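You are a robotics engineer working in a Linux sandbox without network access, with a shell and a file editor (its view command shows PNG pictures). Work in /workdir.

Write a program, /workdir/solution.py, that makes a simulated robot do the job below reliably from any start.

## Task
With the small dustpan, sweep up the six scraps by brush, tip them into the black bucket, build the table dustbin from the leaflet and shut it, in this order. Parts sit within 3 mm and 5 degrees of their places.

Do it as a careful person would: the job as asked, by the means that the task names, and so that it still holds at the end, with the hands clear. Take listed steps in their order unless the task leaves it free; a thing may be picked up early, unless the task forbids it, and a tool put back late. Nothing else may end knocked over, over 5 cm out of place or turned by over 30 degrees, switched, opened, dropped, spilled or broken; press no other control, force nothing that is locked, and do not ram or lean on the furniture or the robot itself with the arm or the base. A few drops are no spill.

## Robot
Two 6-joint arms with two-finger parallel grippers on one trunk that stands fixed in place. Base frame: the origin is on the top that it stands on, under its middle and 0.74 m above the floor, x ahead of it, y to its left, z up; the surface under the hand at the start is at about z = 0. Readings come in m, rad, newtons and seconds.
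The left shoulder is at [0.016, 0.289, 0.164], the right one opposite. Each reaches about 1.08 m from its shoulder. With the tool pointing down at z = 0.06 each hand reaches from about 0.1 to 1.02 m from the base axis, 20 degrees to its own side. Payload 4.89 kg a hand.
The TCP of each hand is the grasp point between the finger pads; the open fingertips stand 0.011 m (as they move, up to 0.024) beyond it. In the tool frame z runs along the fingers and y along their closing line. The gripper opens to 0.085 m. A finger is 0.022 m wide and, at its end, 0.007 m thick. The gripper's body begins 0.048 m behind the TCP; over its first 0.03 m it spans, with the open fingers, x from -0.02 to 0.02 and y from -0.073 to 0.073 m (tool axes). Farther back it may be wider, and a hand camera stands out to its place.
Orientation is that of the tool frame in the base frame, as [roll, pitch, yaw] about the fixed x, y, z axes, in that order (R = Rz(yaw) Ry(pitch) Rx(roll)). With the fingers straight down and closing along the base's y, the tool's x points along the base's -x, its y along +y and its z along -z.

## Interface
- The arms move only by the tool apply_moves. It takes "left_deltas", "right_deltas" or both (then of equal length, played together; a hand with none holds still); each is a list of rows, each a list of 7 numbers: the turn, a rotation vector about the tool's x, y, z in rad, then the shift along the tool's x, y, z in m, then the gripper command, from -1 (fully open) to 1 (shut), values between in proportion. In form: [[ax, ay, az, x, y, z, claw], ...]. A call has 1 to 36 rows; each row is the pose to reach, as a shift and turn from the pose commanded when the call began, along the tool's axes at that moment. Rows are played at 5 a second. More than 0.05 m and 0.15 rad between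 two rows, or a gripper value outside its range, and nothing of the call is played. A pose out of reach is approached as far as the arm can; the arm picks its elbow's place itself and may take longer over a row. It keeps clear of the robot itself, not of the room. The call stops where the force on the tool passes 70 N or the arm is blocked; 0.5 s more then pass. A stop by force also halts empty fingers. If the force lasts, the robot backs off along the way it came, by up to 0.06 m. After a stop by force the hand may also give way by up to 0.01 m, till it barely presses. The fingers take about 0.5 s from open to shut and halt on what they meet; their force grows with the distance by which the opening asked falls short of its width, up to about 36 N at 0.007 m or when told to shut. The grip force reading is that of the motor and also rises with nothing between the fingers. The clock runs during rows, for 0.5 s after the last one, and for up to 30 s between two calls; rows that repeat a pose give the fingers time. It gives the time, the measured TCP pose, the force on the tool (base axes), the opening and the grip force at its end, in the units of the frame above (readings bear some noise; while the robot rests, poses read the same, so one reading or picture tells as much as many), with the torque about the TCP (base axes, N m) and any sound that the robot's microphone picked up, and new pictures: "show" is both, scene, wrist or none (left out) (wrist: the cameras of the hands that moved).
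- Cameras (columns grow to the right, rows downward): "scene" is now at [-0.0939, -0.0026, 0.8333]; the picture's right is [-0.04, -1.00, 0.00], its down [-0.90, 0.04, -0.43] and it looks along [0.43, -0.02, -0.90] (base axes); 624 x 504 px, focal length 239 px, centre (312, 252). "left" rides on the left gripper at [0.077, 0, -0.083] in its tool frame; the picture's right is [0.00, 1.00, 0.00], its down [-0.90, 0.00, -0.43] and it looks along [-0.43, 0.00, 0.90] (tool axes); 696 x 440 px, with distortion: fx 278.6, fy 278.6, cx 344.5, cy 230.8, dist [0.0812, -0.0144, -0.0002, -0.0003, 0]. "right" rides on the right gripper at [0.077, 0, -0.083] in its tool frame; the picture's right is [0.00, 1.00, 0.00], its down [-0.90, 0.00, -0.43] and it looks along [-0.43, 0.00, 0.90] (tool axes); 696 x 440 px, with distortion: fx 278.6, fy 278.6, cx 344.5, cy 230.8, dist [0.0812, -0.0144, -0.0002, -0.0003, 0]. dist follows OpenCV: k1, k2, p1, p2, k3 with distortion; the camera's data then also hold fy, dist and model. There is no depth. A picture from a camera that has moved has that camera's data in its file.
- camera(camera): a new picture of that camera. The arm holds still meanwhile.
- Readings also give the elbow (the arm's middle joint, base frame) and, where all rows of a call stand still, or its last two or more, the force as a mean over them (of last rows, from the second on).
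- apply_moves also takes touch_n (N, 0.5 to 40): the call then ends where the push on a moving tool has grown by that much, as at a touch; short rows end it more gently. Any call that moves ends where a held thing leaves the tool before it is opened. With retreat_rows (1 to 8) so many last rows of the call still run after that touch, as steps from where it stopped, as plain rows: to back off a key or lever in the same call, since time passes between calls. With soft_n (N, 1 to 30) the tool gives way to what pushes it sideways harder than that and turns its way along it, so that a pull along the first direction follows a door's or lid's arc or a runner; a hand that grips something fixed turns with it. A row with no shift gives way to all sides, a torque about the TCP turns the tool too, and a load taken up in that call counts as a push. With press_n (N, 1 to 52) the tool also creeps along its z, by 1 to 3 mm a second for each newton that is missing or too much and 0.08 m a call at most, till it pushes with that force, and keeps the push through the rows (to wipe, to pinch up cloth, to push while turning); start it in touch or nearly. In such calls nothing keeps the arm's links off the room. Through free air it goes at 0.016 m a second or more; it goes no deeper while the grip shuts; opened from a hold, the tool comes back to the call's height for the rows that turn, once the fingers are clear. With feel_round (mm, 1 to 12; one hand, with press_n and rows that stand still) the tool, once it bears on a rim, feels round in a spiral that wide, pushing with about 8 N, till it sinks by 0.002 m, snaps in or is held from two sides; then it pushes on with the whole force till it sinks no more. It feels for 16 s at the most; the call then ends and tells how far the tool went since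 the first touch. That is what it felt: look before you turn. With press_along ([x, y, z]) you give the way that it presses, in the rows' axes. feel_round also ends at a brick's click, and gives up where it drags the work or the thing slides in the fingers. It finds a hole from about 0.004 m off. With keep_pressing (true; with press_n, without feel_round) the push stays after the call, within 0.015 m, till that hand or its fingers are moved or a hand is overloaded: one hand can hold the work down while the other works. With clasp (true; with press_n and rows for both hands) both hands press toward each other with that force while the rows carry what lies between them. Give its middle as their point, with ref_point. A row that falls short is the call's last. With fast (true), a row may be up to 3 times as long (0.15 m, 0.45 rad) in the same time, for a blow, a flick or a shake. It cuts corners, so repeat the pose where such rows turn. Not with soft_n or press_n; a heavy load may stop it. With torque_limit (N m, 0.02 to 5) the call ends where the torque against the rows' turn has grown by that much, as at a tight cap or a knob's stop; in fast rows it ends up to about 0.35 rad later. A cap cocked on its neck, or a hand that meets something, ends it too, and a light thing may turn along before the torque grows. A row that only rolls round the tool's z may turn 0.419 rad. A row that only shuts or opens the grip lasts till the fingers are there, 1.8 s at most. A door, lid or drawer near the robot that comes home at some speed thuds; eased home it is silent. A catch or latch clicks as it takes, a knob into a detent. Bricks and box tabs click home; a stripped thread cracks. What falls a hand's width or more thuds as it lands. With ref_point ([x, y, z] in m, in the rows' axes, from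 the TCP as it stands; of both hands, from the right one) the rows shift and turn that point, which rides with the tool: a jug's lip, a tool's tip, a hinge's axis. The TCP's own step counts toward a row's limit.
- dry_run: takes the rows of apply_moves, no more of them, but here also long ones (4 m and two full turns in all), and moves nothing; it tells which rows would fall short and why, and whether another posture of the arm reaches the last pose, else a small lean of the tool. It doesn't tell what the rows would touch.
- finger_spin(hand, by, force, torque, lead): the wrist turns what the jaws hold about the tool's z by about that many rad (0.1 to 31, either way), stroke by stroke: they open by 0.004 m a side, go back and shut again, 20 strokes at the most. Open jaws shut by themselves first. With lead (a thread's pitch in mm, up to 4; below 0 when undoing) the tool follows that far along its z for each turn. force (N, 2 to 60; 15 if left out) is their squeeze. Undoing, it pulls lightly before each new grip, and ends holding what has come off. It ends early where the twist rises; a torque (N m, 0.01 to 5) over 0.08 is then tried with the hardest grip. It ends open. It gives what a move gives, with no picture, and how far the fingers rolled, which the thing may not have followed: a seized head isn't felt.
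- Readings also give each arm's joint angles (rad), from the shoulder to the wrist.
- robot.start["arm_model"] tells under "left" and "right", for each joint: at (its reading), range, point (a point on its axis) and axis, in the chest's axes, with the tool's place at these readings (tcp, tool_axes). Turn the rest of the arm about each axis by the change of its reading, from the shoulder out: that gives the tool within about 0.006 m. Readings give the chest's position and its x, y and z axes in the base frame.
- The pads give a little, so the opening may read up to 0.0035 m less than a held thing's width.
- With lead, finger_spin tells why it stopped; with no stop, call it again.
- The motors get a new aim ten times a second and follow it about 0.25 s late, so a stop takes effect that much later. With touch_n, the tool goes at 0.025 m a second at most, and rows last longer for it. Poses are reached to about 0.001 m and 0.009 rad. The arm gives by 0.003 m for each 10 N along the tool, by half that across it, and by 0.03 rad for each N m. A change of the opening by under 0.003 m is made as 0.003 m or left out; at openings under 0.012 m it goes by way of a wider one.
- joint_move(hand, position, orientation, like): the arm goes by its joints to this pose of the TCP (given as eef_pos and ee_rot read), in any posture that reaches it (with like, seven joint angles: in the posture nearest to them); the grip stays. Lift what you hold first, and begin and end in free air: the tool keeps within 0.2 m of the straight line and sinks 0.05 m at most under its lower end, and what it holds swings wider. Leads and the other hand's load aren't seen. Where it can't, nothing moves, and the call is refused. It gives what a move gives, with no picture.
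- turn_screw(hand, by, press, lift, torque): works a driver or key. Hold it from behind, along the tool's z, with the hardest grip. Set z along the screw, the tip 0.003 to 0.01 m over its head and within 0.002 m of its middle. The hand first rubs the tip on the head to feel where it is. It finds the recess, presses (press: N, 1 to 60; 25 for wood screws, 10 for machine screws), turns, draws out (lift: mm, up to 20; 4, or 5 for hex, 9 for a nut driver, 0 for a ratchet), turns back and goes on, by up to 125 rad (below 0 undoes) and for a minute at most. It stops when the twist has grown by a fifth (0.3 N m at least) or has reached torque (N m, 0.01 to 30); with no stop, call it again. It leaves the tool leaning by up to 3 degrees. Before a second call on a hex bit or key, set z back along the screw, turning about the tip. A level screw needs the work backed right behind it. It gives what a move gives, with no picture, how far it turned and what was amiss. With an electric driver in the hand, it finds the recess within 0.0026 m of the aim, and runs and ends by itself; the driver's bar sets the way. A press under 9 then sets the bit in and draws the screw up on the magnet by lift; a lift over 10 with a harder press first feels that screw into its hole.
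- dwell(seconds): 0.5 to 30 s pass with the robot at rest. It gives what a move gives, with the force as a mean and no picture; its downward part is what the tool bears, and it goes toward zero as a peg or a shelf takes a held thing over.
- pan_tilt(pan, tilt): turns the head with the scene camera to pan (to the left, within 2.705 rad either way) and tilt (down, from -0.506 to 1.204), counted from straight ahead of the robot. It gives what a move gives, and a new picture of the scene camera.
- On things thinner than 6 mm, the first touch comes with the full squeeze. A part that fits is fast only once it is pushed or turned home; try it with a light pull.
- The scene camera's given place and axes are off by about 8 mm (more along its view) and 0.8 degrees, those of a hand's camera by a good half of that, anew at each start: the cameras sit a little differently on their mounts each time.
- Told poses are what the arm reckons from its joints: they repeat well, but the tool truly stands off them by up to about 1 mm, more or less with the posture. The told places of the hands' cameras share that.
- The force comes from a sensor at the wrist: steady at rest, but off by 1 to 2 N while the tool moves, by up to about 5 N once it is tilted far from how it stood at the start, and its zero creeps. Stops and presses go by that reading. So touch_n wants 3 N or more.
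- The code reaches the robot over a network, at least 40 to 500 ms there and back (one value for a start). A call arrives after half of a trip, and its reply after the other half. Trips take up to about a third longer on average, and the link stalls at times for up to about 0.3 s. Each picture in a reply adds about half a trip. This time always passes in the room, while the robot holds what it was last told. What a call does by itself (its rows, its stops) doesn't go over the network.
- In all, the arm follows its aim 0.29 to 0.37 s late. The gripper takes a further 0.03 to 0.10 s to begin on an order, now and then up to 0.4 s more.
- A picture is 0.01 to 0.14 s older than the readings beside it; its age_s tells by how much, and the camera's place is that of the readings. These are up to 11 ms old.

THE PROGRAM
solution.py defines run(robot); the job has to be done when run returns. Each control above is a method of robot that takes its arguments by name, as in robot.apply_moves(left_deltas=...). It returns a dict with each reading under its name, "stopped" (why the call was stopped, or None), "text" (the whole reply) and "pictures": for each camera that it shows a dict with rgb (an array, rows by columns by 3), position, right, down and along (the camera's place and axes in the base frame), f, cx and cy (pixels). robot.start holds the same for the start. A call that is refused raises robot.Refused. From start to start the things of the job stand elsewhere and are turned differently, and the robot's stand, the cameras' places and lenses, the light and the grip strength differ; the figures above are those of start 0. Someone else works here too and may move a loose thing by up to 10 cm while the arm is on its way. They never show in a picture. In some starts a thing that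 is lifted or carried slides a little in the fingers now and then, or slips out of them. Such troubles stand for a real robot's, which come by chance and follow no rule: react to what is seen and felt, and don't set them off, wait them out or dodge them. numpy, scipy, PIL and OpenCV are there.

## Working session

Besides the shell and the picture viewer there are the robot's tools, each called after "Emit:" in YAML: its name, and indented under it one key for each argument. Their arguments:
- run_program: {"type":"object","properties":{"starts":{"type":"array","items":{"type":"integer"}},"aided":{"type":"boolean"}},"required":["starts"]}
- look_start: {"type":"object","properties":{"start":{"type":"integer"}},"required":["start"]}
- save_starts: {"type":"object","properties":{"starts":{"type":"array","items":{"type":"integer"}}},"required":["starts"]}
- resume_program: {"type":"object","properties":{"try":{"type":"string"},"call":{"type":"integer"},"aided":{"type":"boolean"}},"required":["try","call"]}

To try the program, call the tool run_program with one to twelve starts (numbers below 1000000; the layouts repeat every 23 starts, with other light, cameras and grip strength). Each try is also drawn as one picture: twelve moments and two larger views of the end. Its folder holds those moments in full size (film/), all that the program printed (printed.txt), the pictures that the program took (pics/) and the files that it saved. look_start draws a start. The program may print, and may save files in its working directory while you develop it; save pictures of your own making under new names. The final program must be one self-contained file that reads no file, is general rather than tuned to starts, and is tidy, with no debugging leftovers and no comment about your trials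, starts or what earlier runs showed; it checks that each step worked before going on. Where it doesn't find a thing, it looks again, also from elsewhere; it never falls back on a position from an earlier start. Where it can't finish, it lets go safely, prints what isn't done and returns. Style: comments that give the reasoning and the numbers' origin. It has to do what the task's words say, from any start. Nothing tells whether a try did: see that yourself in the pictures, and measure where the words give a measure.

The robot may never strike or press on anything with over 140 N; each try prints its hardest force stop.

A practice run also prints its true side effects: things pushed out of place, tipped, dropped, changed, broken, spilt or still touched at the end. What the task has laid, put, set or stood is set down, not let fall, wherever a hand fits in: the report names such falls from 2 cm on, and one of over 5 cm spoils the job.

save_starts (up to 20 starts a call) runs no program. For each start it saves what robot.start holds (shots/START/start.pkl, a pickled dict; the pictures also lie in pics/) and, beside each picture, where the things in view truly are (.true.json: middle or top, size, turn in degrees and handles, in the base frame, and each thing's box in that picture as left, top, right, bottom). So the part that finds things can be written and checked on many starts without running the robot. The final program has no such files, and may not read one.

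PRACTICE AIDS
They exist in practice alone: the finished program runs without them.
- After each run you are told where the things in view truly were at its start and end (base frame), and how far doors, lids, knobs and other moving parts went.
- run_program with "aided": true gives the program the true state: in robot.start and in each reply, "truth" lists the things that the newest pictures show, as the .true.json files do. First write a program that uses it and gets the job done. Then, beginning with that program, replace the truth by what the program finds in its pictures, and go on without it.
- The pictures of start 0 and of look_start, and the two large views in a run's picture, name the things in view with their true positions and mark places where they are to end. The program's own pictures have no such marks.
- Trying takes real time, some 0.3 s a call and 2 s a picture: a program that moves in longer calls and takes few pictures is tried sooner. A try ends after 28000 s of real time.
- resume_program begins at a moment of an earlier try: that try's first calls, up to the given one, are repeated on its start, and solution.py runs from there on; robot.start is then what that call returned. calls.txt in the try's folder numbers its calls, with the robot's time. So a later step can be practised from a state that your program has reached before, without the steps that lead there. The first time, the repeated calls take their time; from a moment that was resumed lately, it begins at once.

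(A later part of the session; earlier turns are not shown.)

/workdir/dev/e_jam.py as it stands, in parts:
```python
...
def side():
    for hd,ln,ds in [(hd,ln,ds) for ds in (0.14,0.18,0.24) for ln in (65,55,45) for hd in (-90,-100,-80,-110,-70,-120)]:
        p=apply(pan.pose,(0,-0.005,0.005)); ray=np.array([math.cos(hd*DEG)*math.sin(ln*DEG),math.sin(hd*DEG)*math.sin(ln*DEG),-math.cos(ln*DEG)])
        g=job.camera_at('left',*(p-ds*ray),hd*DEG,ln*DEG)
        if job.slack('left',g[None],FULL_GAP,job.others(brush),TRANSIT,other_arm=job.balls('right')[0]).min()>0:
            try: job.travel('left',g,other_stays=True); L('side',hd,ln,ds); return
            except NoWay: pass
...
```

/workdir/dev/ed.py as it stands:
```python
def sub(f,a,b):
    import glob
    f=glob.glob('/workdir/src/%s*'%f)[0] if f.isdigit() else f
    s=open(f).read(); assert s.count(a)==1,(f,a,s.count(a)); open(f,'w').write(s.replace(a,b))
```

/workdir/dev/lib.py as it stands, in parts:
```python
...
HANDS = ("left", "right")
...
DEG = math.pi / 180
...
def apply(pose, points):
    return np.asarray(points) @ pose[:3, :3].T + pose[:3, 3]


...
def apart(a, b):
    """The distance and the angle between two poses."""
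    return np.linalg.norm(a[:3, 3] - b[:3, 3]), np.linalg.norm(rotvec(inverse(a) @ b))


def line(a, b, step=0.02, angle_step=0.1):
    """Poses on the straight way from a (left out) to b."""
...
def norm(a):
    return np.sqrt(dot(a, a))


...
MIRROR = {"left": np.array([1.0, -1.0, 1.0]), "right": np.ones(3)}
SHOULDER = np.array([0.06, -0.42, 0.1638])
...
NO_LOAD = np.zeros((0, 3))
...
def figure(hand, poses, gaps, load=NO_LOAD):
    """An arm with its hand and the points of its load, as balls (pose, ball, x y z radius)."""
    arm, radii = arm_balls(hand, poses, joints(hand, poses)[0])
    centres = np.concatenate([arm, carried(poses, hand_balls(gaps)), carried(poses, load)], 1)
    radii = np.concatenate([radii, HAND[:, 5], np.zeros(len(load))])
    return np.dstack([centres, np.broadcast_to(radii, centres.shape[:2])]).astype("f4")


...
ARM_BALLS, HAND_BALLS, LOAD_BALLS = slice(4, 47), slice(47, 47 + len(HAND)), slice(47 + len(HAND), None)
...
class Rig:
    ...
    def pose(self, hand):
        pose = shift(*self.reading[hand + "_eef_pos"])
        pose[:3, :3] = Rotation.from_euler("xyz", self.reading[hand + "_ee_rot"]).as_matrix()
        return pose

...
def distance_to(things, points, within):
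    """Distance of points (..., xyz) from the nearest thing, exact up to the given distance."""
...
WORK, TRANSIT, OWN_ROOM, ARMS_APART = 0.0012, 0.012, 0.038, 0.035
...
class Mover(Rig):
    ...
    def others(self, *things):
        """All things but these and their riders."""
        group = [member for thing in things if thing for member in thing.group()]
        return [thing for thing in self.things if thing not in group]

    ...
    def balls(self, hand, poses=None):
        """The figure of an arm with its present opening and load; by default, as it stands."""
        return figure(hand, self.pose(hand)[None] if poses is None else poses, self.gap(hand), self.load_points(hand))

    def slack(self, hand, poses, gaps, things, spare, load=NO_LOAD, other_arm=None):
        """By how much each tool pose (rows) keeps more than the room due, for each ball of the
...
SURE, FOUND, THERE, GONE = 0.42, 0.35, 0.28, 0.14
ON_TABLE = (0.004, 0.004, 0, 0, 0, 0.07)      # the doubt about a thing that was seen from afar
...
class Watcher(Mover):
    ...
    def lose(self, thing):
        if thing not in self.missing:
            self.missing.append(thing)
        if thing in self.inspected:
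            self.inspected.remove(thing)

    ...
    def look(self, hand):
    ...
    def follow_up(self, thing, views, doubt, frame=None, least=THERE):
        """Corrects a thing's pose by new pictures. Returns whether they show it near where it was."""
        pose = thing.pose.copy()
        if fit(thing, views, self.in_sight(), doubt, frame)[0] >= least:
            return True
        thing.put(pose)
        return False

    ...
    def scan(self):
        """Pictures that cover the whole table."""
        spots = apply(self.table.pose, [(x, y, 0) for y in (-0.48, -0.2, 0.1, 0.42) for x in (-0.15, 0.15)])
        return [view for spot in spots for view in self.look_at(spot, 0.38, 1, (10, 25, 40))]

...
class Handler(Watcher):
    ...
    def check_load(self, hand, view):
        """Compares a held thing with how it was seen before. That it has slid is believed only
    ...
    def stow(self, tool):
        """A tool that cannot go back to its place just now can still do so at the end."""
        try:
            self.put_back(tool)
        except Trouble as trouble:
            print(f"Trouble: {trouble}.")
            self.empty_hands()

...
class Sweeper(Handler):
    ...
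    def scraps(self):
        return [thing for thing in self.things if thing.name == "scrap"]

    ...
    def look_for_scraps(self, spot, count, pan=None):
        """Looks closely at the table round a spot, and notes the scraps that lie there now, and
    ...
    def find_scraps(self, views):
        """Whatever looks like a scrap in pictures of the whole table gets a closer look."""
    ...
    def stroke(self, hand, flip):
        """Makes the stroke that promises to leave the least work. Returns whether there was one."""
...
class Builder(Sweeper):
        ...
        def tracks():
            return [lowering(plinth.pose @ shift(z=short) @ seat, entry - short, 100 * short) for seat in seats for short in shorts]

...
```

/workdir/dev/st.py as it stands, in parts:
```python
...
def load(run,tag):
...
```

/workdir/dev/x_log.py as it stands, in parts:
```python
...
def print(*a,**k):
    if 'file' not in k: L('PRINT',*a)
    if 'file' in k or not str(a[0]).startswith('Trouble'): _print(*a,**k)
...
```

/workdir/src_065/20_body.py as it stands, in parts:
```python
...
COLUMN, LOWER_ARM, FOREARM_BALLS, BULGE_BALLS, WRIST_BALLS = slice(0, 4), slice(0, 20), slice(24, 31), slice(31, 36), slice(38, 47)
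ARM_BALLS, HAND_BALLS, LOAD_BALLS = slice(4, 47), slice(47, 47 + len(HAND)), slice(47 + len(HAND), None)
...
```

```bash
cd /workdir/dev; sed -n 1,45p ../src/20_body.py; sed -n 78,153p ../src/20_body.py; cat > t_5.py <<'E'
from st import *
from builtins import print
j,name,a,k=load('065_start57','1931_')
h='right'; B=j.balls(h)[0]
L=B[LOAD_BALLS]; A=B[:WRIST_BALLS.start]
d=norm(L[:,None,:3]-A[None,:,:3])-L[:,None,3]-A[None,:,3]
i,m=np.unravel_index(d.argmin(),d.shape); print(d.min(),L[i],m,A[m])
print(np.round(A[:12],3))
for t in j.others(j.load[h]):
    dd=distance_to([t],A[:,:3],0.2)-A[:,3]
    print(t.name,np.round(t.pose[:3,3],3),round(float(dd.min()),3),dd.argmin())
print(j.pose(h).round(3), j.hold[h].round(3), a[1].round(3) if len(a)>1 else a)
p=j.trail[-1][1]
for q in p[::2]:
    B=j.balls(h,q[None])[0]; L=B[LOAD_BALLS]; A=B[:WRIST_BALLS.start]
    d=norm(L[:,None,:3]-A[None,:,:3])-L[:,None,3]-A[None,:,3]
    i,m=np.unravel_index(d.argmin(),d.shape); print(q[:3,3].round(3),round(float(d.min()),3),L[i].round(3),m,A[m].round(3))
E
OMP_NUM_THREADS=1 python3 t_5.py
```

```text
# ---------------------------------------------------------------------------------------
# The robot's body. The link lengths are those of robot.start["arm_model"]; the left arm is
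# the mirror image of the right one. The robot keeps clear only of itself, so the arms are
# modelled as chains of balls to keep them off the room and the things.
# ---------------------------------------------------------------------------------------

MIRROR = {"left": np.array([1.0, -1.0, 1.0]), "right": np.ones(3)}
SHOULDER = np.array([0.06, -0.42, 0.1638])
UPPER_ARM, FOREARM, SIDE_STEP, WRIST_LINK, HAND_LENGTH = 0.425, 0.392, 0.134, 0.1, 0.242
# Joint ranges less a reserve. The elbow is stopped by the upper arm at 2.78 rad, and both it
# and the fifth joint are kept off their stretched positions, where the arm is hard to steer.
JOINT_LOW = np.array([-2.9, -1.55, 0.45, -1.05, 0.35, -2.98])
JOINT_HIGH = np.array([2.9, 1.85, 2.75, 4.65, 2.79, 2.98])
FULL_GAP = 0.085
UP = np.array([0.0, 0.0, 1.0])


def tip_reach(gap):
    """How far the fingertips stand beyond the TCP. The fingers swing on 57 mm links, from
    11 mm when open to 24 mm when shut."""
    return np.sqrt(0.0571 ** 2 - (gap / 2 - 0.0049) ** 2) - 0.0325


def joints(hand, poses):
    """Joint angles for tool poses (elbow up), and how far each lies inside the ranges."""
    x, z = poses[:, :3, 0] * MIRROR[hand], poses[:, :3, 2] * MIRROR[hand]
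    wrist = poses[:, :3, 3] * MIRROR[hand] - HAND_LENGTH * z - SHOULDER
    radius = np.maximum(np.hypot(wrist[:, 0], wrist[:, 1]), SIDE_STEP)
    q1 = np.arctan2(wrist[:, 1], wrist[:, 0]) - np.arcsin(SIDE_STEP / radius)
    ahead = np.stack([np.cos(q1), np.sin(q1), 0 * q1], 1)
    inward = np.cross(UP, ahead)
    link = np.cross(z, inward)
    q5 = np.arctan2(norm(link), dot(z, inward))
    link /= norm(link)[:, None] + 1e-12
    out, high = dot(wrist - WRIST_LINK * link, ahead), (wrist - WRIST_LINK * link)[:, 2]
    cosine = (out ** 2 + high ** 2 - UPPER_ARM ** 2 - FOREARM ** 2) / (2 * UPPER_ARM * FOREARM)
    q3 = np.arccos(np.clip(cosine, -1, 1))
    q2 = np.arctan2(out, high) - np.arctan2(FOREARM * np.sin(q3), UPPER_ARM + FOREARM * np.cos(q3))
    q4 = q2 + q3 + np.arctan2(link[:, 2], dot(link, ahead))
    q6 = np.arctan2(-dot(x, np.cross(z, link)), -dot(x, link))
    angles = np.stack([q1, q2, q3, q4, q5, q6], 1)
    reserve = np.minimum(angles - JOINT_LOW, JOINT_HIGH - angles).min(1)
    return angles, np.minimum(reserve, 10 * (radius - SIDE_STEP - 0.015))


# Balls round the gripper's body, its camera and its fingers, in the tool frame. A row holds x,
# y and its growth with half the gap, z and its growth with the fingertips' reach, and the radius.
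# The camera sits on a collar of 53.5 mm radius, which begins 83 mm behind the TCP.
HAND = np.concatenate([[(0, 0, 0, -0.098, 0, 0.036), (0, 0.026, 0, -0.088, 0, 0.024), (0, -0.026, 0, -0.088, 0, 0.024),
                        (0.077, 0, 0, -0.095, 0, 0.026), (0.05, 0, 0, -0.112, 0, 0.022)],
                       [(0.043 * math.cos(angle), side * 0.043 * math.sin(angle), 0, -0.093, 0, 0.012)
                        for angle in np.array([35, 60, 120, 145, 168]) * DEG for side in (-1, 1)],
                       finger_balls(-1), finger_balls(1)])
NO_LOAD = np.zeros((0, 3))


def hand_balls(gaps):
    """The centres (gap, ball, xyz) of the hand's balls in the tool frame."""
    gaps = np.reshape(gaps, (-1, 1))
    return np.stack([HAND[:, 0] + 0 * gaps, HAND[:, 1] + HAND[:, 2] * gaps / 2, HAND[:, 3] + HAND[:, 4] * tip_reach(gaps)], -1)


def carried(poses, points):
    """Where points of the tool frame are (pose, point, xyz) at these poses."""
    return points @ poses[:, :3, :3].transpose(0, 2, 1) + poses[:, None, :3, 3]


def figure(hand, poses, gaps, load=NO_LOAD):
    """An arm with its hand and the points of its load, as balls (pose, ball, x y z radius)."""
    arm, radii = arm_balls(hand, poses, joints(hand, poses)[0])
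    centres = np.concatenate([arm, carried(poses, hand_balls(gaps)), carried(poses, load)], 1)
    radii = np.concatenate([radii, HAND[:, 5], np.zeros(len(load))])
    return np.dstack([centres, np.broadcast_to(radii, centres.shape[:2])]).astype("f4")


# The parts of a figure.
COLUMN, LOWER_ARM, FOREARM_BALLS, BULGE_BALLS, WRIST_BALLS = slice(0, 4), slice(0, 20), slice(24, 31), slice(31, 36), slice(38, 47)
ARM_BALLS, HAND_BALLS, LOAD_BALLS = slice(4, 47), slice(47, 47 + len(HAND)), slice(47 + len(HAND), None)
# The camera mast: its foot at the origin, and the pole 0.1 m behind that.
MAST = np.array([(0, 0, 0.01, 0.052), (0, 0, 0.05, 0.05), (-0.05, 0, 0.07, 0.035)]
                + [(-0.1, 0, z, 0.028) for z in np.arange(0.08, 0.85, 0.04)], "f4")
# The space round the mast, up to the chest and along the pole, from which the robot keeps its hands.
TRUNK = np.concatenate([[(-0.03, 0, z, 0.05) for z in (0.07, 0.115, 0.16)], MAST[3:] + (0, 0, 0, 0.047)]).astype("f4")


def from_feet(points):
    """How far points lie, seen from above, from the feet of the arms and of the mast."""
    feet = ((0.06, 0.42, 0.076), (0.06, -0.42, 0.076), (0, 0, 0.052))
    return np.min([norm(points[..., :2] - (x, y)) - radius for x, y, radius in feet], 0)


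def ball_gaps(a, b):
    """For each pose the least gap between two sets of balls; either may be the same for all poses."""
    p, q = a[..., :3], b[..., :3]
    square = dot(p, p)[..., :, None] + dot(q, q)[..., None, :] - 2 * p @ np.swapaxes(q, -1, -2)
    return (np.sqrt(np.maximum(square, 0)) - a[..., :, None, 3] - b[..., None, :, 3]).min((-1, -2), initial=1.0)


def swing(hand, a, b, winding=0):
    """Poses from a (left out) to b, along which the base joint turns one way only, so that
    the low shoulder sweeps no farther than it does at the ends. The tool turns about the
    vertical (winding adds full turns to that), which keeps a level load level."""
    ends = np.stack([a, b])
    q1 = joints(hand, ends)[0][:, 0]
    wrist = (ends[:, :3, 3] - HAND_LENGTH * ends[:, :3, 2]) * MIRROR[hand] - SHOULDER
    out = np.sqrt(np.maximum(dot(wrist[:, :2], wrist[:, :2]) - SIDE_STEP ** 2, 0))
    yaw = yaw_of(b @ inverse(a)) + 2 * math.pi * winding
    lean = rotvec(inverse(a) @ turn(z=-yaw) @ b)
    way = math.hypot(np.ptp(q1) * (out.max() + 0.1), norm(wrist[1] - wrist[0])) + HAND_LENGTH * norm(lean)
    count = max(2, math.ceil(max(way / 0.02, math.hypot(yaw, norm(lean)) / 0.05)))
    part = np.arange(1, count + 1) / count
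    q, r, high = (v[0] + part * (v[1] - v[0]) for v in (q1, out, wrist[:, 2]))
    centre = np.stack([r * np.cos(q) - SIDE_STEP * np.sin(q), r * np.sin(q) + SIDE_STEP * np.cos(q), high], 1)
    poses = np.tile(np.eye(4), (count, 1, 1))
    poses[:, :3, :3] = (Rotation.from_rotvec(part[:, None] * yaw * UP).as_matrix() @ a[:3, :3]
                        @ Rotation.from_rotvec(part[:, None] * lean).as_matrix())
    poses[:, :3, 3] = (centre + SHOULDER) * MIRROR[hand] + HAND_LENGTH * poses[:, :3, 2]
    poses[-1] = b
    return poses


0.025628593 [ 0.17820382 -0.32233486  0.13754211  0.        ] 7 [ 0.10119434 -0.29564556  0.1638      0.06      ]
[[ 0.06  -0.42   0.014  0.064]
 [ 0.06  -0.42   0.07   0.064]
 [ 0.06  -0.42   0.127  0.064]
 [ 0.06  -0.42   0.184  0.064]
 [ 0.076 -0.373  0.164  0.06 ]
 [ 0.084 -0.347  0.164  0.06 ]
 [ 0.093 -0.321  0.164  0.06 ]
 [ 0.101 -0.296  0.164  0.06 ]
 [ 0.11  -0.27   0.164  0.06 ]
 [ 0.103 -0.289  0.164  0.053]
 [ 0.091 -0.285  0.204  0.053]
 [ 0.079 -0.281  0.245  0.053]]
table [0.321 0.027 0.   ] 0.136 0
leaflet [0.615 0.057 0.   ] 0.136 0
shell [ 0.259  0.185 -0.   ] 0.136 0
bucket [ 0.35  -0.141  0.   ] 0.136 0
hoop [ 0.434  0.121 -0.   ] 0.136 0
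plinth [0.217 0.011 0.   ] 0.136 0
collar [ 0.477  0.416 -0.   ] 0.136 0
lid [0.45  0.463 0.032] 0.136 0
brush [ 0.434 -0.29   0.   ] 0.136 0
roll [ 0.396  0.008 -0.   ] 0.136 0
roll [ 0.479 -0.41  -0.   ] 0.136 0
pod [ 0.355  0.228 -0.   ] 0.136 0
comb [ 0.478 -0.209 -0.   ] 0.136 0
hook [ 0.552 -0.246 -0.   ] 0.136 0
label [ 0.092 -0.134  0.01 ] 0.129 8
[[-0.769  0.48  -0.422  0.313]
 [ 0.409  0.877  0.252 -0.336]
 [ 0.491  0.021 -0.871  0.183]
 [ 0.     0.     0.     1.   ]] [[ 0.006 -0.865  0.502  0.087]
 [-1.    -0.006  0.001  0.001]
 [ 0.002 -0.502 -0.865  0.1  ]
 [ 0.     0.     0.     1.   ]] [[-0.834 -0.263 -0.485  0.186]
 [-0.228  0.965 -0.131 -0.212]
 [ 0.502  0.001 -0.865  0.068]
 [ 0.     0.     0.     1.   ]]Traceback (most recent call last):
  File "/workdir/dev/t_5.py", line 13, in <module>
    p=j.trail[-1][1]
      ~~~~~~~^^^^
TypeError: 'NoneType' object is not subscriptable
```

```bash
cd /workdir; cat src/80_build.py src/90_run.py; grep -h "locate pan" runs/06[25]_start*/log.txt | grep -v "t0.0" | cut -c1-100; grep -h " site " runs/06[25]_start*/log.txt | cut -c1-100; cat dev/all.sh
```

```text
# ---------------------------------------------------------------------------------------
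# Building, in the order of the leaflet. Seats are poses in the plinth's frame, whose -y is
# the bin's front; the heights are those at which the parts come to rest.
# ---------------------------------------------------------------------------------------

FLOOR, LEDGE, SHELL_TOP, COLLAR_FOOT, CLIP_FOOT = 0.012, 0.046, 0.150, 0.140, 0.145
UNCLICKED = 0.001      # how much higher a part rests before it has clicked
COLLAR_TOP = COLLAR_FOOT + 0.03
# A part that is down in its seat is held to 3 mm by the seat's walls (bucket and hoop, once the collar
# is on), and one that is not stands out by 8 mm or more. Pictures tell its place to some 2 mm.
SEAT_PLAY = 0.005
# The spots on which the two hands press for each click. A part clicks only under a straight
# push, and the clips sit outside the bin's foot, so that the other hand must hold it down.
PRESS = {"shell": [[(side * 0.0635, 0, SHELL_TOP + UNCLICKED) for side in (-1, 1)],
                   [(0, side * 0.0535, SHELL_TOP + UNCLICKED) for side in (-1, 1)]],
         "collar": [[(side * 0.0595, 0, COLLAR_TOP + UNCLICKED) for side in (-1, 1)]],
         "hook": [[(-0.081, 0, CLIP_FOOT + 0.023), (0.0595, 0, COLLAR_TOP)]],
         "comb": [[(0.081, 0, CLIP_FOOT + 0.023), (-0.0595, 0, COLLAR_TOP)]],
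         "label": [[(side * 0.003, -0.074, CLIP_FOOT + 0.023), (side * 0.0595, 0.005, COLLAR_TOP)] for side in (-1, 1)]}
PUSHES = (5, 10, 15, 20, 25, 30)      # N a hand; the task gives 6 to 30 N for push fits


def finished_bin(site):
    """The outside of the finished bin, with its lid open, at this pose of the plinth."""
    collar, lid = Thing("collar", COLLAR, site @ shift(z=COLLAR_FOOT)), open_lid()
    lid.move(collar.pose)
    return [Thing("shell", SHELL, site @ shift(z=FLOOR)), collar, lid] + [
        Thing(name, KINDS[name].shape, site @ shift(z=CLIP_FOOT) @ frame) for name, frame in TENONS.items()]


def lid_strokes(site):
    """Tool paths on which the front edge of the shut fingertips leads the lid down, 95 mm from
    its hinge. They begin behind the open lid and end on the shut one."""
    hinge = site @ shift(z=COLLAR_FOOT) @ HINGE
    spots = [apply(turn(x=-angle), (0, -0.095, 0.001)) + (0, 0.011, 0) for angle in np.linspace(108, 0, 19) * DEG]
    return [np.array([hinge @ shift(*spot) @ turn(y=lean) @ turn(z=side * math.pi / 2) @ DOWN @ shift(z=-tip_reach(0)) for spot in spots])
            for lean in np.array([0, -15, 15]) * DEG for side in (-1, 1)]


class Builder(Sweeper):
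    """Builds the bin and shuts it."""

    def __init__(self, robot):
        super().__init__(robot)
        self.clicked = []

    def press_poses(self, name, site, things):
        """Poses in which the shut fingertips of both hands bear on a part's spots, or None. The hands
        lean apart by the same angle, so that their pushes cancel but for the downward part. To keep off
        the lid they may lean a little askew; the table's friction takes the twist of that."""
        best = (np.inf, None)
        for spots, order, lean, skew in itertools.product(PRESS[name], (1, -1), np.array([12, 18, 25]) * DEG, (0, -0.2, 0.2)):
            spots, options = apply(site, spots)[::order], []
            for hand, spot, away in zip(HANDS, spots, spots - spots[::-1]):
                leaning = flat(*spot[:2], math.atan2(away[1], away[0]) + skew, spot[2]) @ turn(y=lean) @ DOWN
                poses = np.array([leaning @ turn(z=roll) @ shift(z=-tip_reach(0)) for roll in np.arange(4) * math.pi / 2])
                free = np.min([self.slack(hand, poses @ shift(z=-back), 0, things, WORK).min(1) for back in (0.008, 0.04)], 0) > 0
                # Shut, the fingertips are 22 by 14 mm; they bear best with their long side across the lean.
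                options.append([(0.3 * (i % 2 == 0) + 0.05 * abs(joints(hand, poses)[0][i, 5]), poses[i], figure(hand, poses[i:i + 1], 0)[0])
                                for i in np.flatnonzero(free)])
            for left, right in itertools.product(*options):
                gap = ball_gaps(left[2], right[2])
                cost = left[0] + right[0] + 2 * lean + 5 * abs(skew) + 20 * max(0.07 - gap, 0)
                if gap > ARMS_APART + 0.003 and cost < best[0]:
                    best = (cost, {"left": left[1], "right": right[1]})
        return best[1]

    def lid_stroke(self, site, things):
        """A hand and its path for shutting the lid, or None."""
        for path, hand in itertools.product(lid_strokes(site), HANDS):
            poses = np.concatenate([[shift(z=0.04) @ path[0]], path[:-1], [shift(z=0.05) @ path[-1]]])
            if self.slack(hand, poses, 0, [thing for thing in things if thing.name != "lid"], WORK).min() > 0:
                return hand, path
        return None

    def choose_site(self):
        """A pose for the plinth at which both hands can work on the bin, and the loose things that
        lie too near it. Best is the middle of the table, with the bin's front toward the robot."""
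        plinth = self.named("plinth")
        outline = np.mgrid[-0.065:0.066:0.01, -0.055:0.056:0.01, 0:1].T.reshape(-1, 3)
        sites = [(-0.8, plinth.pose @ turn(z=flip)) for flip in FLIPS] + [
            (0, flat(x, y, yaw * DEG)) for x in np.arange(0.2, 0.39, 0.02) for y in np.arange(-0.12, 0.13, 0.02) for yaw in (-90, -70, -110)]
        ranked = []
        for cost, site in sites:
            # The parts that go on after the shell must still be within reach beside it.
            near = [thing for thing in self.in_sight(plinth) if thing.room(apply(site, outline)).min()
                    < (0.05 if thing.name in TENONS else 0.008 if thing.name in ("roll", "pod", "lid") else 0.025)]
            near = [thing for thing in near if thing.name != "lid"]
            # The shoulders swing 0.22 m round the arms' columns, at the height of the bin.
            between = all(norm(site[:2, 3] - (SHOULDER * MIRROR[hand])[:2]) > 0.35 for hand in HANDS)
            if between and all(thing.loose for thing in near):
                cost += 4 * norm(site[:2, 3] - (0.29, 0)) + 0.8 * wrap(yaw_of(site) + math.pi / 2) ** 2
                ranked.append((cost + sum(0.6 + 3 * thing.shape.radius for thing in near), site, near))
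        for _, site, near in sorted(ranked, key=lambda entry: entry[0])[:60]:
            fixed = [thing for thing in self.things if not thing.loose and thing.name != "lid"]
            whole = finished_bin(site)
            if self.lid_stroke(site, fixed + whole) and all(
                    self.press_poses(name, site, fixed + (whole[:1] if name == "shell" else whole)) for name in PRESS):
                return site, near
        raise NoWay("there is no place at which both hands can build the bin")

    def lay_plinth(self):
        self.catch_up()
        plinth = self.named("plinth")
        site, near = self.choose_site()
        self.reserved["bin"] = [Thing("site", Shape([Prism(200, 180, 0, 150)]), site)]
        for thing in near:
            self.put_aside(thing)
        if not same_place("plinth", plinth.pose, site, 0.005, 0.1):
            self.bring(plinth, [lowering(site @ turn(z=flip)) for flip in FLIPS])
        plinth.pose = min((plinth.pose @ turn(z=flip) for flip in FLIPS), key=lambda pose: apart(pose, site)[1])
        plinth.loose = False

    def seat(self, thing, seats, entry, shorts=(0,), guide=None):
        """Puts a part on the bin, at any of its seats, and sees that it lies there. It meets its seat
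        at the entry height; where the fingers have no room it is let go one of the shorts above it."""
        plinth = self.named("plinth")

        def tracks():
            return [lowering(plinth.pose @ shift(z=short) @ seat, entry - short, 100 * short) for seat in seats for short in shorts]

        def once(whim):
            self.stand_up(thing)
            if self.named("bucket") in self.toppled:      # it may have spilled the scraps
                self.sweep()
            # A part that slipped out just over its seat may have dropped into it. After the bucket's long fall that won't do.
            for seat in seats if thing.name != "bucket" else ():
                if same_place(thing.name, thing.pose, plinth.pose @ seat, SEAT_PLAY, 5 * DEG) and self.sits(thing, seat):
                    return
            planned = tracks()
            way = self.take(thing, planned, whim)
            chosen, self.heard = [track is way.track for track in planned].index(True), ""
            self.put(way.hand, tracks()[chosen], plinth, guide and self.named(guide))
            if not self.sits(thing, seats[chosen // len(shorts)], way.hand):
                raise Trouble(f"the {thing.name} does not sit in its place")

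        if thing.loose:
            self.heard = ""
            self.persist(once, 6)
            plinth.riders.append(thing)
            thing.loose = False

    def sits(self, thing, seat, hand=None):
        """Whether a part lies in its seat, as seen from three sides; the first may be that
        of the hand which let it go. The same pictures fix the bin's pose anew."""
        plinth, tilt = self.named("plinth"), min(0.004 / thing.shape.radius, 0.15)
        thing.put(plinth.pose @ seat)
        views = [self.look(hand)] if hand else []
        views += self.look_at(thing.middle(), 0.2, 3 - len(views))
        self.missing = [other for other in self.missing if other not in (thing, plinth)]
        if not self.follow_up(plinth, views, ON_TABLE):
            self.lose(plinth)
        fits = []
        for doubt in ((0.002, 0.002, 0, 0, 0, tilt / 2), (0.004, 0.004, 0.004, tilt, tilt, tilt)):
            thing.put(plinth.pose @ seat)
            fits.append((fit(thing, views, self.in_sight(), doubt)[0], thing.pose.copy()))
        # That it lies askew is believed only if that suits the pictures clearly better.
        share, pose = fits[int(fits[1][0] > fits[0][0] + 0.15)]
        thing.put(pose)
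        if share < THERE:
            self.lose(thing)
        if thing in self.missing or not same_place(thing.name, thing.pose, plinth.pose @ seat, SEAT_PLAY, 5 * DEG):
            return False
        if thing.name in PRESS:      # these have no play, so their seat is known better than a picture tells
            thing.put(plinth.pose @ seat)
        return True

    def press(self, name):
        """Presses on a part's spots with both hands, harder step by step, until it clicks."""
        poses = self.press_poses(name, self.named("plinth").pose, self.things)
        if not poses:
            raise NoWay(f"the hands have no room to press the {name}")
        first, second = RANDOM.permutation(HANDS)
        for hand in (first, second):
            self.grip(hand, 0)
            self.travel(hand, poses[hand] @ shift(z=-0.04), then=[poses[hand]], other_stays=hand == second)
        for hand in HANDS:
            self.feel(hand, poses[hand] @ shift(z=-0.005), force=3)
        try:
            for push in PUSHES:
                self.send({hand: np.tile(np.eye(4), (8, 1, 1)) for hand in HANDS}, press_n=push)
                if "snap" in self.heard:
                    break
        finally:
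            # Both let go together, or the one that stayed might tip the bin.
            self.send({hand: np.array([shift(z=-back) for back in (0.004, 0.012, 0.025, 0.045)]) for hand in HANDS})

    def click(self, thing):
        def once(_):
            if "snap" not in self.heard:
                self.press(thing.name)
            if "snap" not in self.heard:
                self.follow_up(self.named("plinth"), self.look_at(thing.middle(), 0.25), ON_TABLE)
                raise Trouble(f"the {thing.name} does not click")
        if thing in self.clicked:
            return
        self.persist(once, 3)
        self.clicked.append(thing)
        thing.move(shift(z=-UNCLICKED))
        if "pop" in self.heard and thing.name != "shell":
            # A joint below has come apart; a push on the collar shuts both that there are.
            self.heard = ""
            self.press("collar")

    def lay_rolls(self):
        # The right pocket is filled first, with the roll that lies farther right, or with the one that is in it already.
        rolls = sorted((thing for thing in self.things if thing.name == "roll"), key=lambda roll: (roll.loose, roll.middle()[1]))
        places = sorted((-POCKET * MM, POCKET * MM), key=lambda x: apply(self.named("plinth").pose, (x, 0, 0))[1])
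        for roll, x in zip(rolls, places):
            self.seat(roll, [flat(x, 0, flip, FLOOR + 0.0125) @ turn(y=rolled) @ shift(z=-0.0125)
                             for flip in FLIPS for rolled in np.array([0, -30, 30]) * DEG], 0.01, (0, 0.004))

    def lay_pod(self):
        self.seat(self.named("pod"), [flat(0, 0, yaw, FLOOR) for yaw in np.arange(0, 360, 30) * DEG], 0.01)

    def fit_shell(self):
        self.seat(self.named("shell"), [flat(0, 0, flip, FLOOR + UNCLICKED) for flip in FLIPS], 0.01)
        self.click(self.named("shell"))

    def hang_bucket(self):
        self.seat(self.named("bucket"), [flat(0, 0, flip, LEDGE) for flip in FLIPS], SHELL_TOP - LEDGE)

    def lay_hoop(self):
        # The inner finger would meet the bucket's rim, 2 mm below the hoop's top, before the hoop is down.
        self.seat(self.named("hoop"), [flat(0, 0, flip, SHELL_TOP) for flip in FLIPS], 0.01, (0.0075, 0.0085), guide="bucket")

    def fit_collar(self):
        self.seat(self.named("collar"), [shift(z=COLLAR_FOOT + UNCLICKED)], 0.021, guide="hoop")
        self.click(self.named("collar"))

    def fit_clip(self, name):
        self.seat(self.named(name), [shift(z=CLIP_FOOT + UNCLICKED) @ TENONS[name]], 0.015, (0.0015, 0.004))
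        self.click(self.named(name))

    def shut_lid(self, whim):
        plinth, lid = self.named("plinth"), self.named("lid")
        if not self.follow_up(plinth, self.look_at(lid.pose[:3, 3], 0.28), ON_TABLE):
            self.find(plinth)
        stroke = self.lid_stroke(plinth.pose, self.things)
        if not stroke:
            raise NoWay("no hand has room to shut the lid")
        hand, path = stroke
        self.grip(hand, 0)
        self.travel(hand, shift(z=0.04) @ path[0], then=path)
        self.feel(hand, path[0])
        self.play(hand, lines(path[:-1], 0.005), touch_n=10)
        self.feel(hand, shift(z=-0.003) @ path[-1], 0.002, 4 + 8 * whim)
        self.glide(hand, shift(z=0.06) @ self.pose(hand))
        # Of all its angles, the lid is taken to stand at the one that suits the pictures best.
        hinge = self.named("collar").pose @ HINGE
        lid.put(hinge)
        views, fits = self.look_at(lid.middle(), 0.25, 2, (50,)), []
        for angle in np.arange(0, 100, 8) * DEG:
            lid.put(hinge @ turn(x=-angle))
            fits.append((fit(lid, views, self.in_sight(), (0.001, 0.001, 0.001, 0.05, 0, 0), hinge)[0], lid.pose.copy()))
        lid.put(max(fits, key=lambda entry: entry[0])[1])
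        if apart(lid.pose, hinge)[1] > 4 * DEG:
            raise Trouble("the lid still stands open")


def steps_of(job):
    return {"find the things": job.survey,
            "sweep the scraps into the bucket": job.sweep,
            "lay the plinth": lambda: job.persist(lambda _: job.lay_plinth()),
            "lay the rolls in": job.lay_rolls,
            "lay the pod in": job.lay_pod,
            "click the shell on": job.fit_shell,
            "hang the bucket in": job.hang_bucket,
            "lay the hoop on": job.lay_hoop,
            "click the collar on": job.fit_collar,
            **{f"click the {name} on": functools.partial(job.fit_clip, name) for name in TENONS},
            "shut the lid": lambda: job.persist(job.shut_lid, 3),
            "put the tools back": job.tidy_up}


def run(robot):
    job = Builder(robot)
    steps = steps_of(job)
    try:
        for what, step in list(steps.items()):
            job.persist(lambda _: step(), 2)
            del steps[what]
    except Exception as trouble:      # whatever it was, the hands have to let go safely
        print(f"Stopped: {trouble}. Not done: {'; '.join(steps)}.")
    job.stand_clear()
[ 224   449]   locate pan 0.65 (173.5 -216.5 21.2 y104 t10.4) 
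[ 599  1191]   locate pan 0.64 (153.4 -218.1 17.7 y107 t8.6) 
[ 865  1776]   locate pan 0.63 (121.4 -222.6 12.1 y113 t5.7) 
[ 960  1985]   locate pan 0.65 (186.0 -236.9 24.7 y88 t13.5) 
[ 459   830] site (240.0 80.0 0.0 y-70 t0.0) []
[ 660  1341] site (300.0 0.0 0.0 y-90 t0.0) []
[ 460   887] site (300.0 0.0 0.0 y-90 t0.0) []
[ 630  1304] site (260.0 -60.0 0.0 y-90 t0.0) ['comb']
[ 555  1388] site (159.5 68.0 -0.0 y-108 t0.0) []
[ 735  1452] site (272.5 18.1 0.0 y-92 t0.0) []
[ 610  1224] site (380.0 -40.0 0.0 y-90 t0.0) ['pod']
[ 995  2111] site (240.0 -100.0 0.0 y-90 t0.0) []
[1195  2664] site (260.0 0.0 0.0 y-90 t0.0) []
[2367  5556] site (260.0 0.0 0.0 y-90 t0.0) []
[ 521   996] site (274.7 89.6 -0.0 y-88 t0.0) ['label']
[ 549  1059] site (240.0 20.0 0.0 y-110 t0.0) []
[ 985  1905] site (300.0 0.0 0.0 y-90 t0.0) ['pan']
[ 592  1210] site (217.6 1.0 0.0 y-125 t0.0) ['bucket']
[ 564  1094] site (280.0 20.0 0.0 y-90 t0.0) ['shell']
[1482  2972] site (320.0 40.0 0.0 y-90 t0.0) ['hoop']
[ 394   781] site (200.0 80.0 0.0 y-90 t0.0) []
[ 436   772] site (300.0 0.0 0.0 y-90 t0.0) ['bucket']
[ 548  1101] site (240.0 -100.0 0.0 y-90 t0.0) []
[ 460   940] site (201.9 -47.1 -0.0 y-55 t0.0) []
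[ 509  1099] site (200.0 -60.0 0.0 y-110 t0.0) []
[ 479   976] site (200.0 -80.0 0.0 y-90 t0.0) []
[2195  4364] site (280.0 20.0 0.0 y-90 t0.0) []
[ 452   947] site (240.0 -20.0 0.0 y-90 t0.0) []
[ 499   923] site (240.0 80.0 0.0 y-70 t0.0) []
#!/bin/bash
export OMP_NUM_THREADS=1 OPENBLAS_NUM_THREADS=1; cd /workdir/dev; mkdir -p out
echo ${@:-$(seq 0 22)} | tr ' ' '\n' | xargs -P2 -I{} sh -c 'timeout 500 python3 fake.py {} > out/{}.txt 2>&1'
for n in ${@:-$(seq 0 22)}; do uniq out/$n.txt; done | cut -c1-420
```

```bash
cd /workdir/dev; cat > e_9.py <<'E'
from ed import sub
sub('60','''    def slack(self, hand, poses, gaps, things, spare, load=NO_LOAD, other_arm=None):''','''    def slack(self, hand, poses, gaps, things, spare, load=NO_LOAD, other_arm=None, droop=0.0):''')
sub('60','''        by its fixed column."""
        balls = figure(hand, poses, gaps, load)
        arm, hands, loads = balls[:, ARM_BALLS], balls[:, HAND_BALLS], balls[:, LOAD_BALLS]
''','''        by its fixed column. The load may droop by the given angle about the fingers' closing line."""
        balls = figure(hand, poses, gaps, load)
        arm, hands, loads = balls[:, ARM_BALLS], balls[:, HAND_BALLS], balls[:, LOAD_BALLS]
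        loads[..., 3] += droop * np.abs(np.cross(poses[:, None, :3, 1], loads[..., :3] - poses[:, None, :3, 3])[..., 2])
''')
sub('60','''return self.slack(hand, poses, gap, things, TRANSIT, load, other_arm)

        ends''','''return self.slack(hand, poses, gap, things, TRANSIT, load, other_arm, DROOP)

        ends''')
sub('60','''WAITING = {"right"''','''DROOP = 12 * DEG      # about how far the pan sinks on its handle when it slides in the fingers
WAITING = {"right"''')
sub('70','''        self.tips_due -= 1
        self.stow(pan)
''','''        self.tips_due -= 1
        self.check_load(hand, self.look(hand))
        self.stow(pan)
''')
sub('70','''        flip = math.pi * (way.track is tracks[1])
        for _ in range(10):
            before = pan.pose.copy()
            self.look_for_scraps(apply(pan.pose, (0, -0.08, 0)), 3, pan)
            # A scrap that has jammed against the lip, and shoved the pan, would do so again from the same side.
            if not self.scraps() or apart(before, pan.pose)[0] > 0.025 or not self.stroke(way.hand, flip):
                break
        self.stow(brush)
''','''        flip = math.pi * (way.track is tracks[1])
        for _ in range(10):
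            before = pan.pose.copy()
            self.look_for_scraps(apply(pan.pose, (0, -0.08, 0)), 3, pan)
            propped = pan.pose[2, 2] < math.cos(4 * DEG)
            # A scrap that has jammed against the lip, and shoved the pan, would do so again from the same side.
            if propped or not self.scraps() or apart(before, pan.pose)[0] > 0.025 or not self.stroke(way.hand, flip):
                break
        self.stow(brush)
        if propped:
            print("The pan does not lie flat on the table.")
            self.stow(pan)
            self.check_stock()

    def check_stock(self):
        """Where something lay unforeseen, any of the loose things may have left its place."""
        views = self.scan()
        for thing in self.others(*self.scraps()):
            if thing.loose and not self.follow_up(thing, views, ON_TABLE, least=FOUND):
                self.lose(thing)
        self.find_scraps(views)
''')
sub('80','''            between = all(norm(site[:2, 3] - (SHOULDER * MIRROR[hand])[:2]) > 0.35 for hand in HANDS)
            if between and all''','''            between = all(norm(site[:2, 3] - (SHOULDER * MIRROR[hand])[:2]) > 0.35 for hand in HANDS)
            # Within 0.2 m of the mast, a hand hardly finds a way to the bin's front.
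            if between and site[0, 3] > 0.195 and all''')
E
python3 e_9.py; cd ..; python3 build.py dev/x_log.py; cat build.py; sed -n 1,200p src/54_search.py | grep -n "def \|loose" ; grep -n "loose" src/40_shapes.py src/41_parts.py; (dev/all.sh 17 11 20 12 0 1 2 3 > dev/out/all_a.txt 2>&1 &)
```

```text
2967 lines
import glob,sys
src=''.join(open(f).read() for f in sorted(glob.glob('/workdir/src/*.py')))
extra=''.join('\n'+open(f).read() for f in sys.argv[1:])
open('/workdir/solution.py','w').write(src+extra)
compile(src+extra,'solution.py','exec')
open('/workdir/dev/lib.py','w').write(src)
print(len(src.splitlines()),'lines')
9:    def __init__(self, views, table, middle, size, cell, faint=1.3 * FAINT_EDGE):
16:    def layers(self, height, bare=False):
24:    def spectrum(self, height):
37:    def places(self, shape, rest, yaws, count):
63:    def spots(self, tint, height):
72:    def ring(self):
93:    def oddness(self, things, height, where):
98:        def mean(values, weight, sigma):
119:    def footprints(self, things, spare):
128:    def litter(self, things, least):
141:def likeness(tints, tint):
149:def peaks(score, spacing):
155:def resting(shape, attitude):
161:def clip_attitudes(shape):
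169:def steady(shape, rest):
181:    def __init__(self, shape, period, attitudes=(np.eye(4),), sides=(), tint=None):
```

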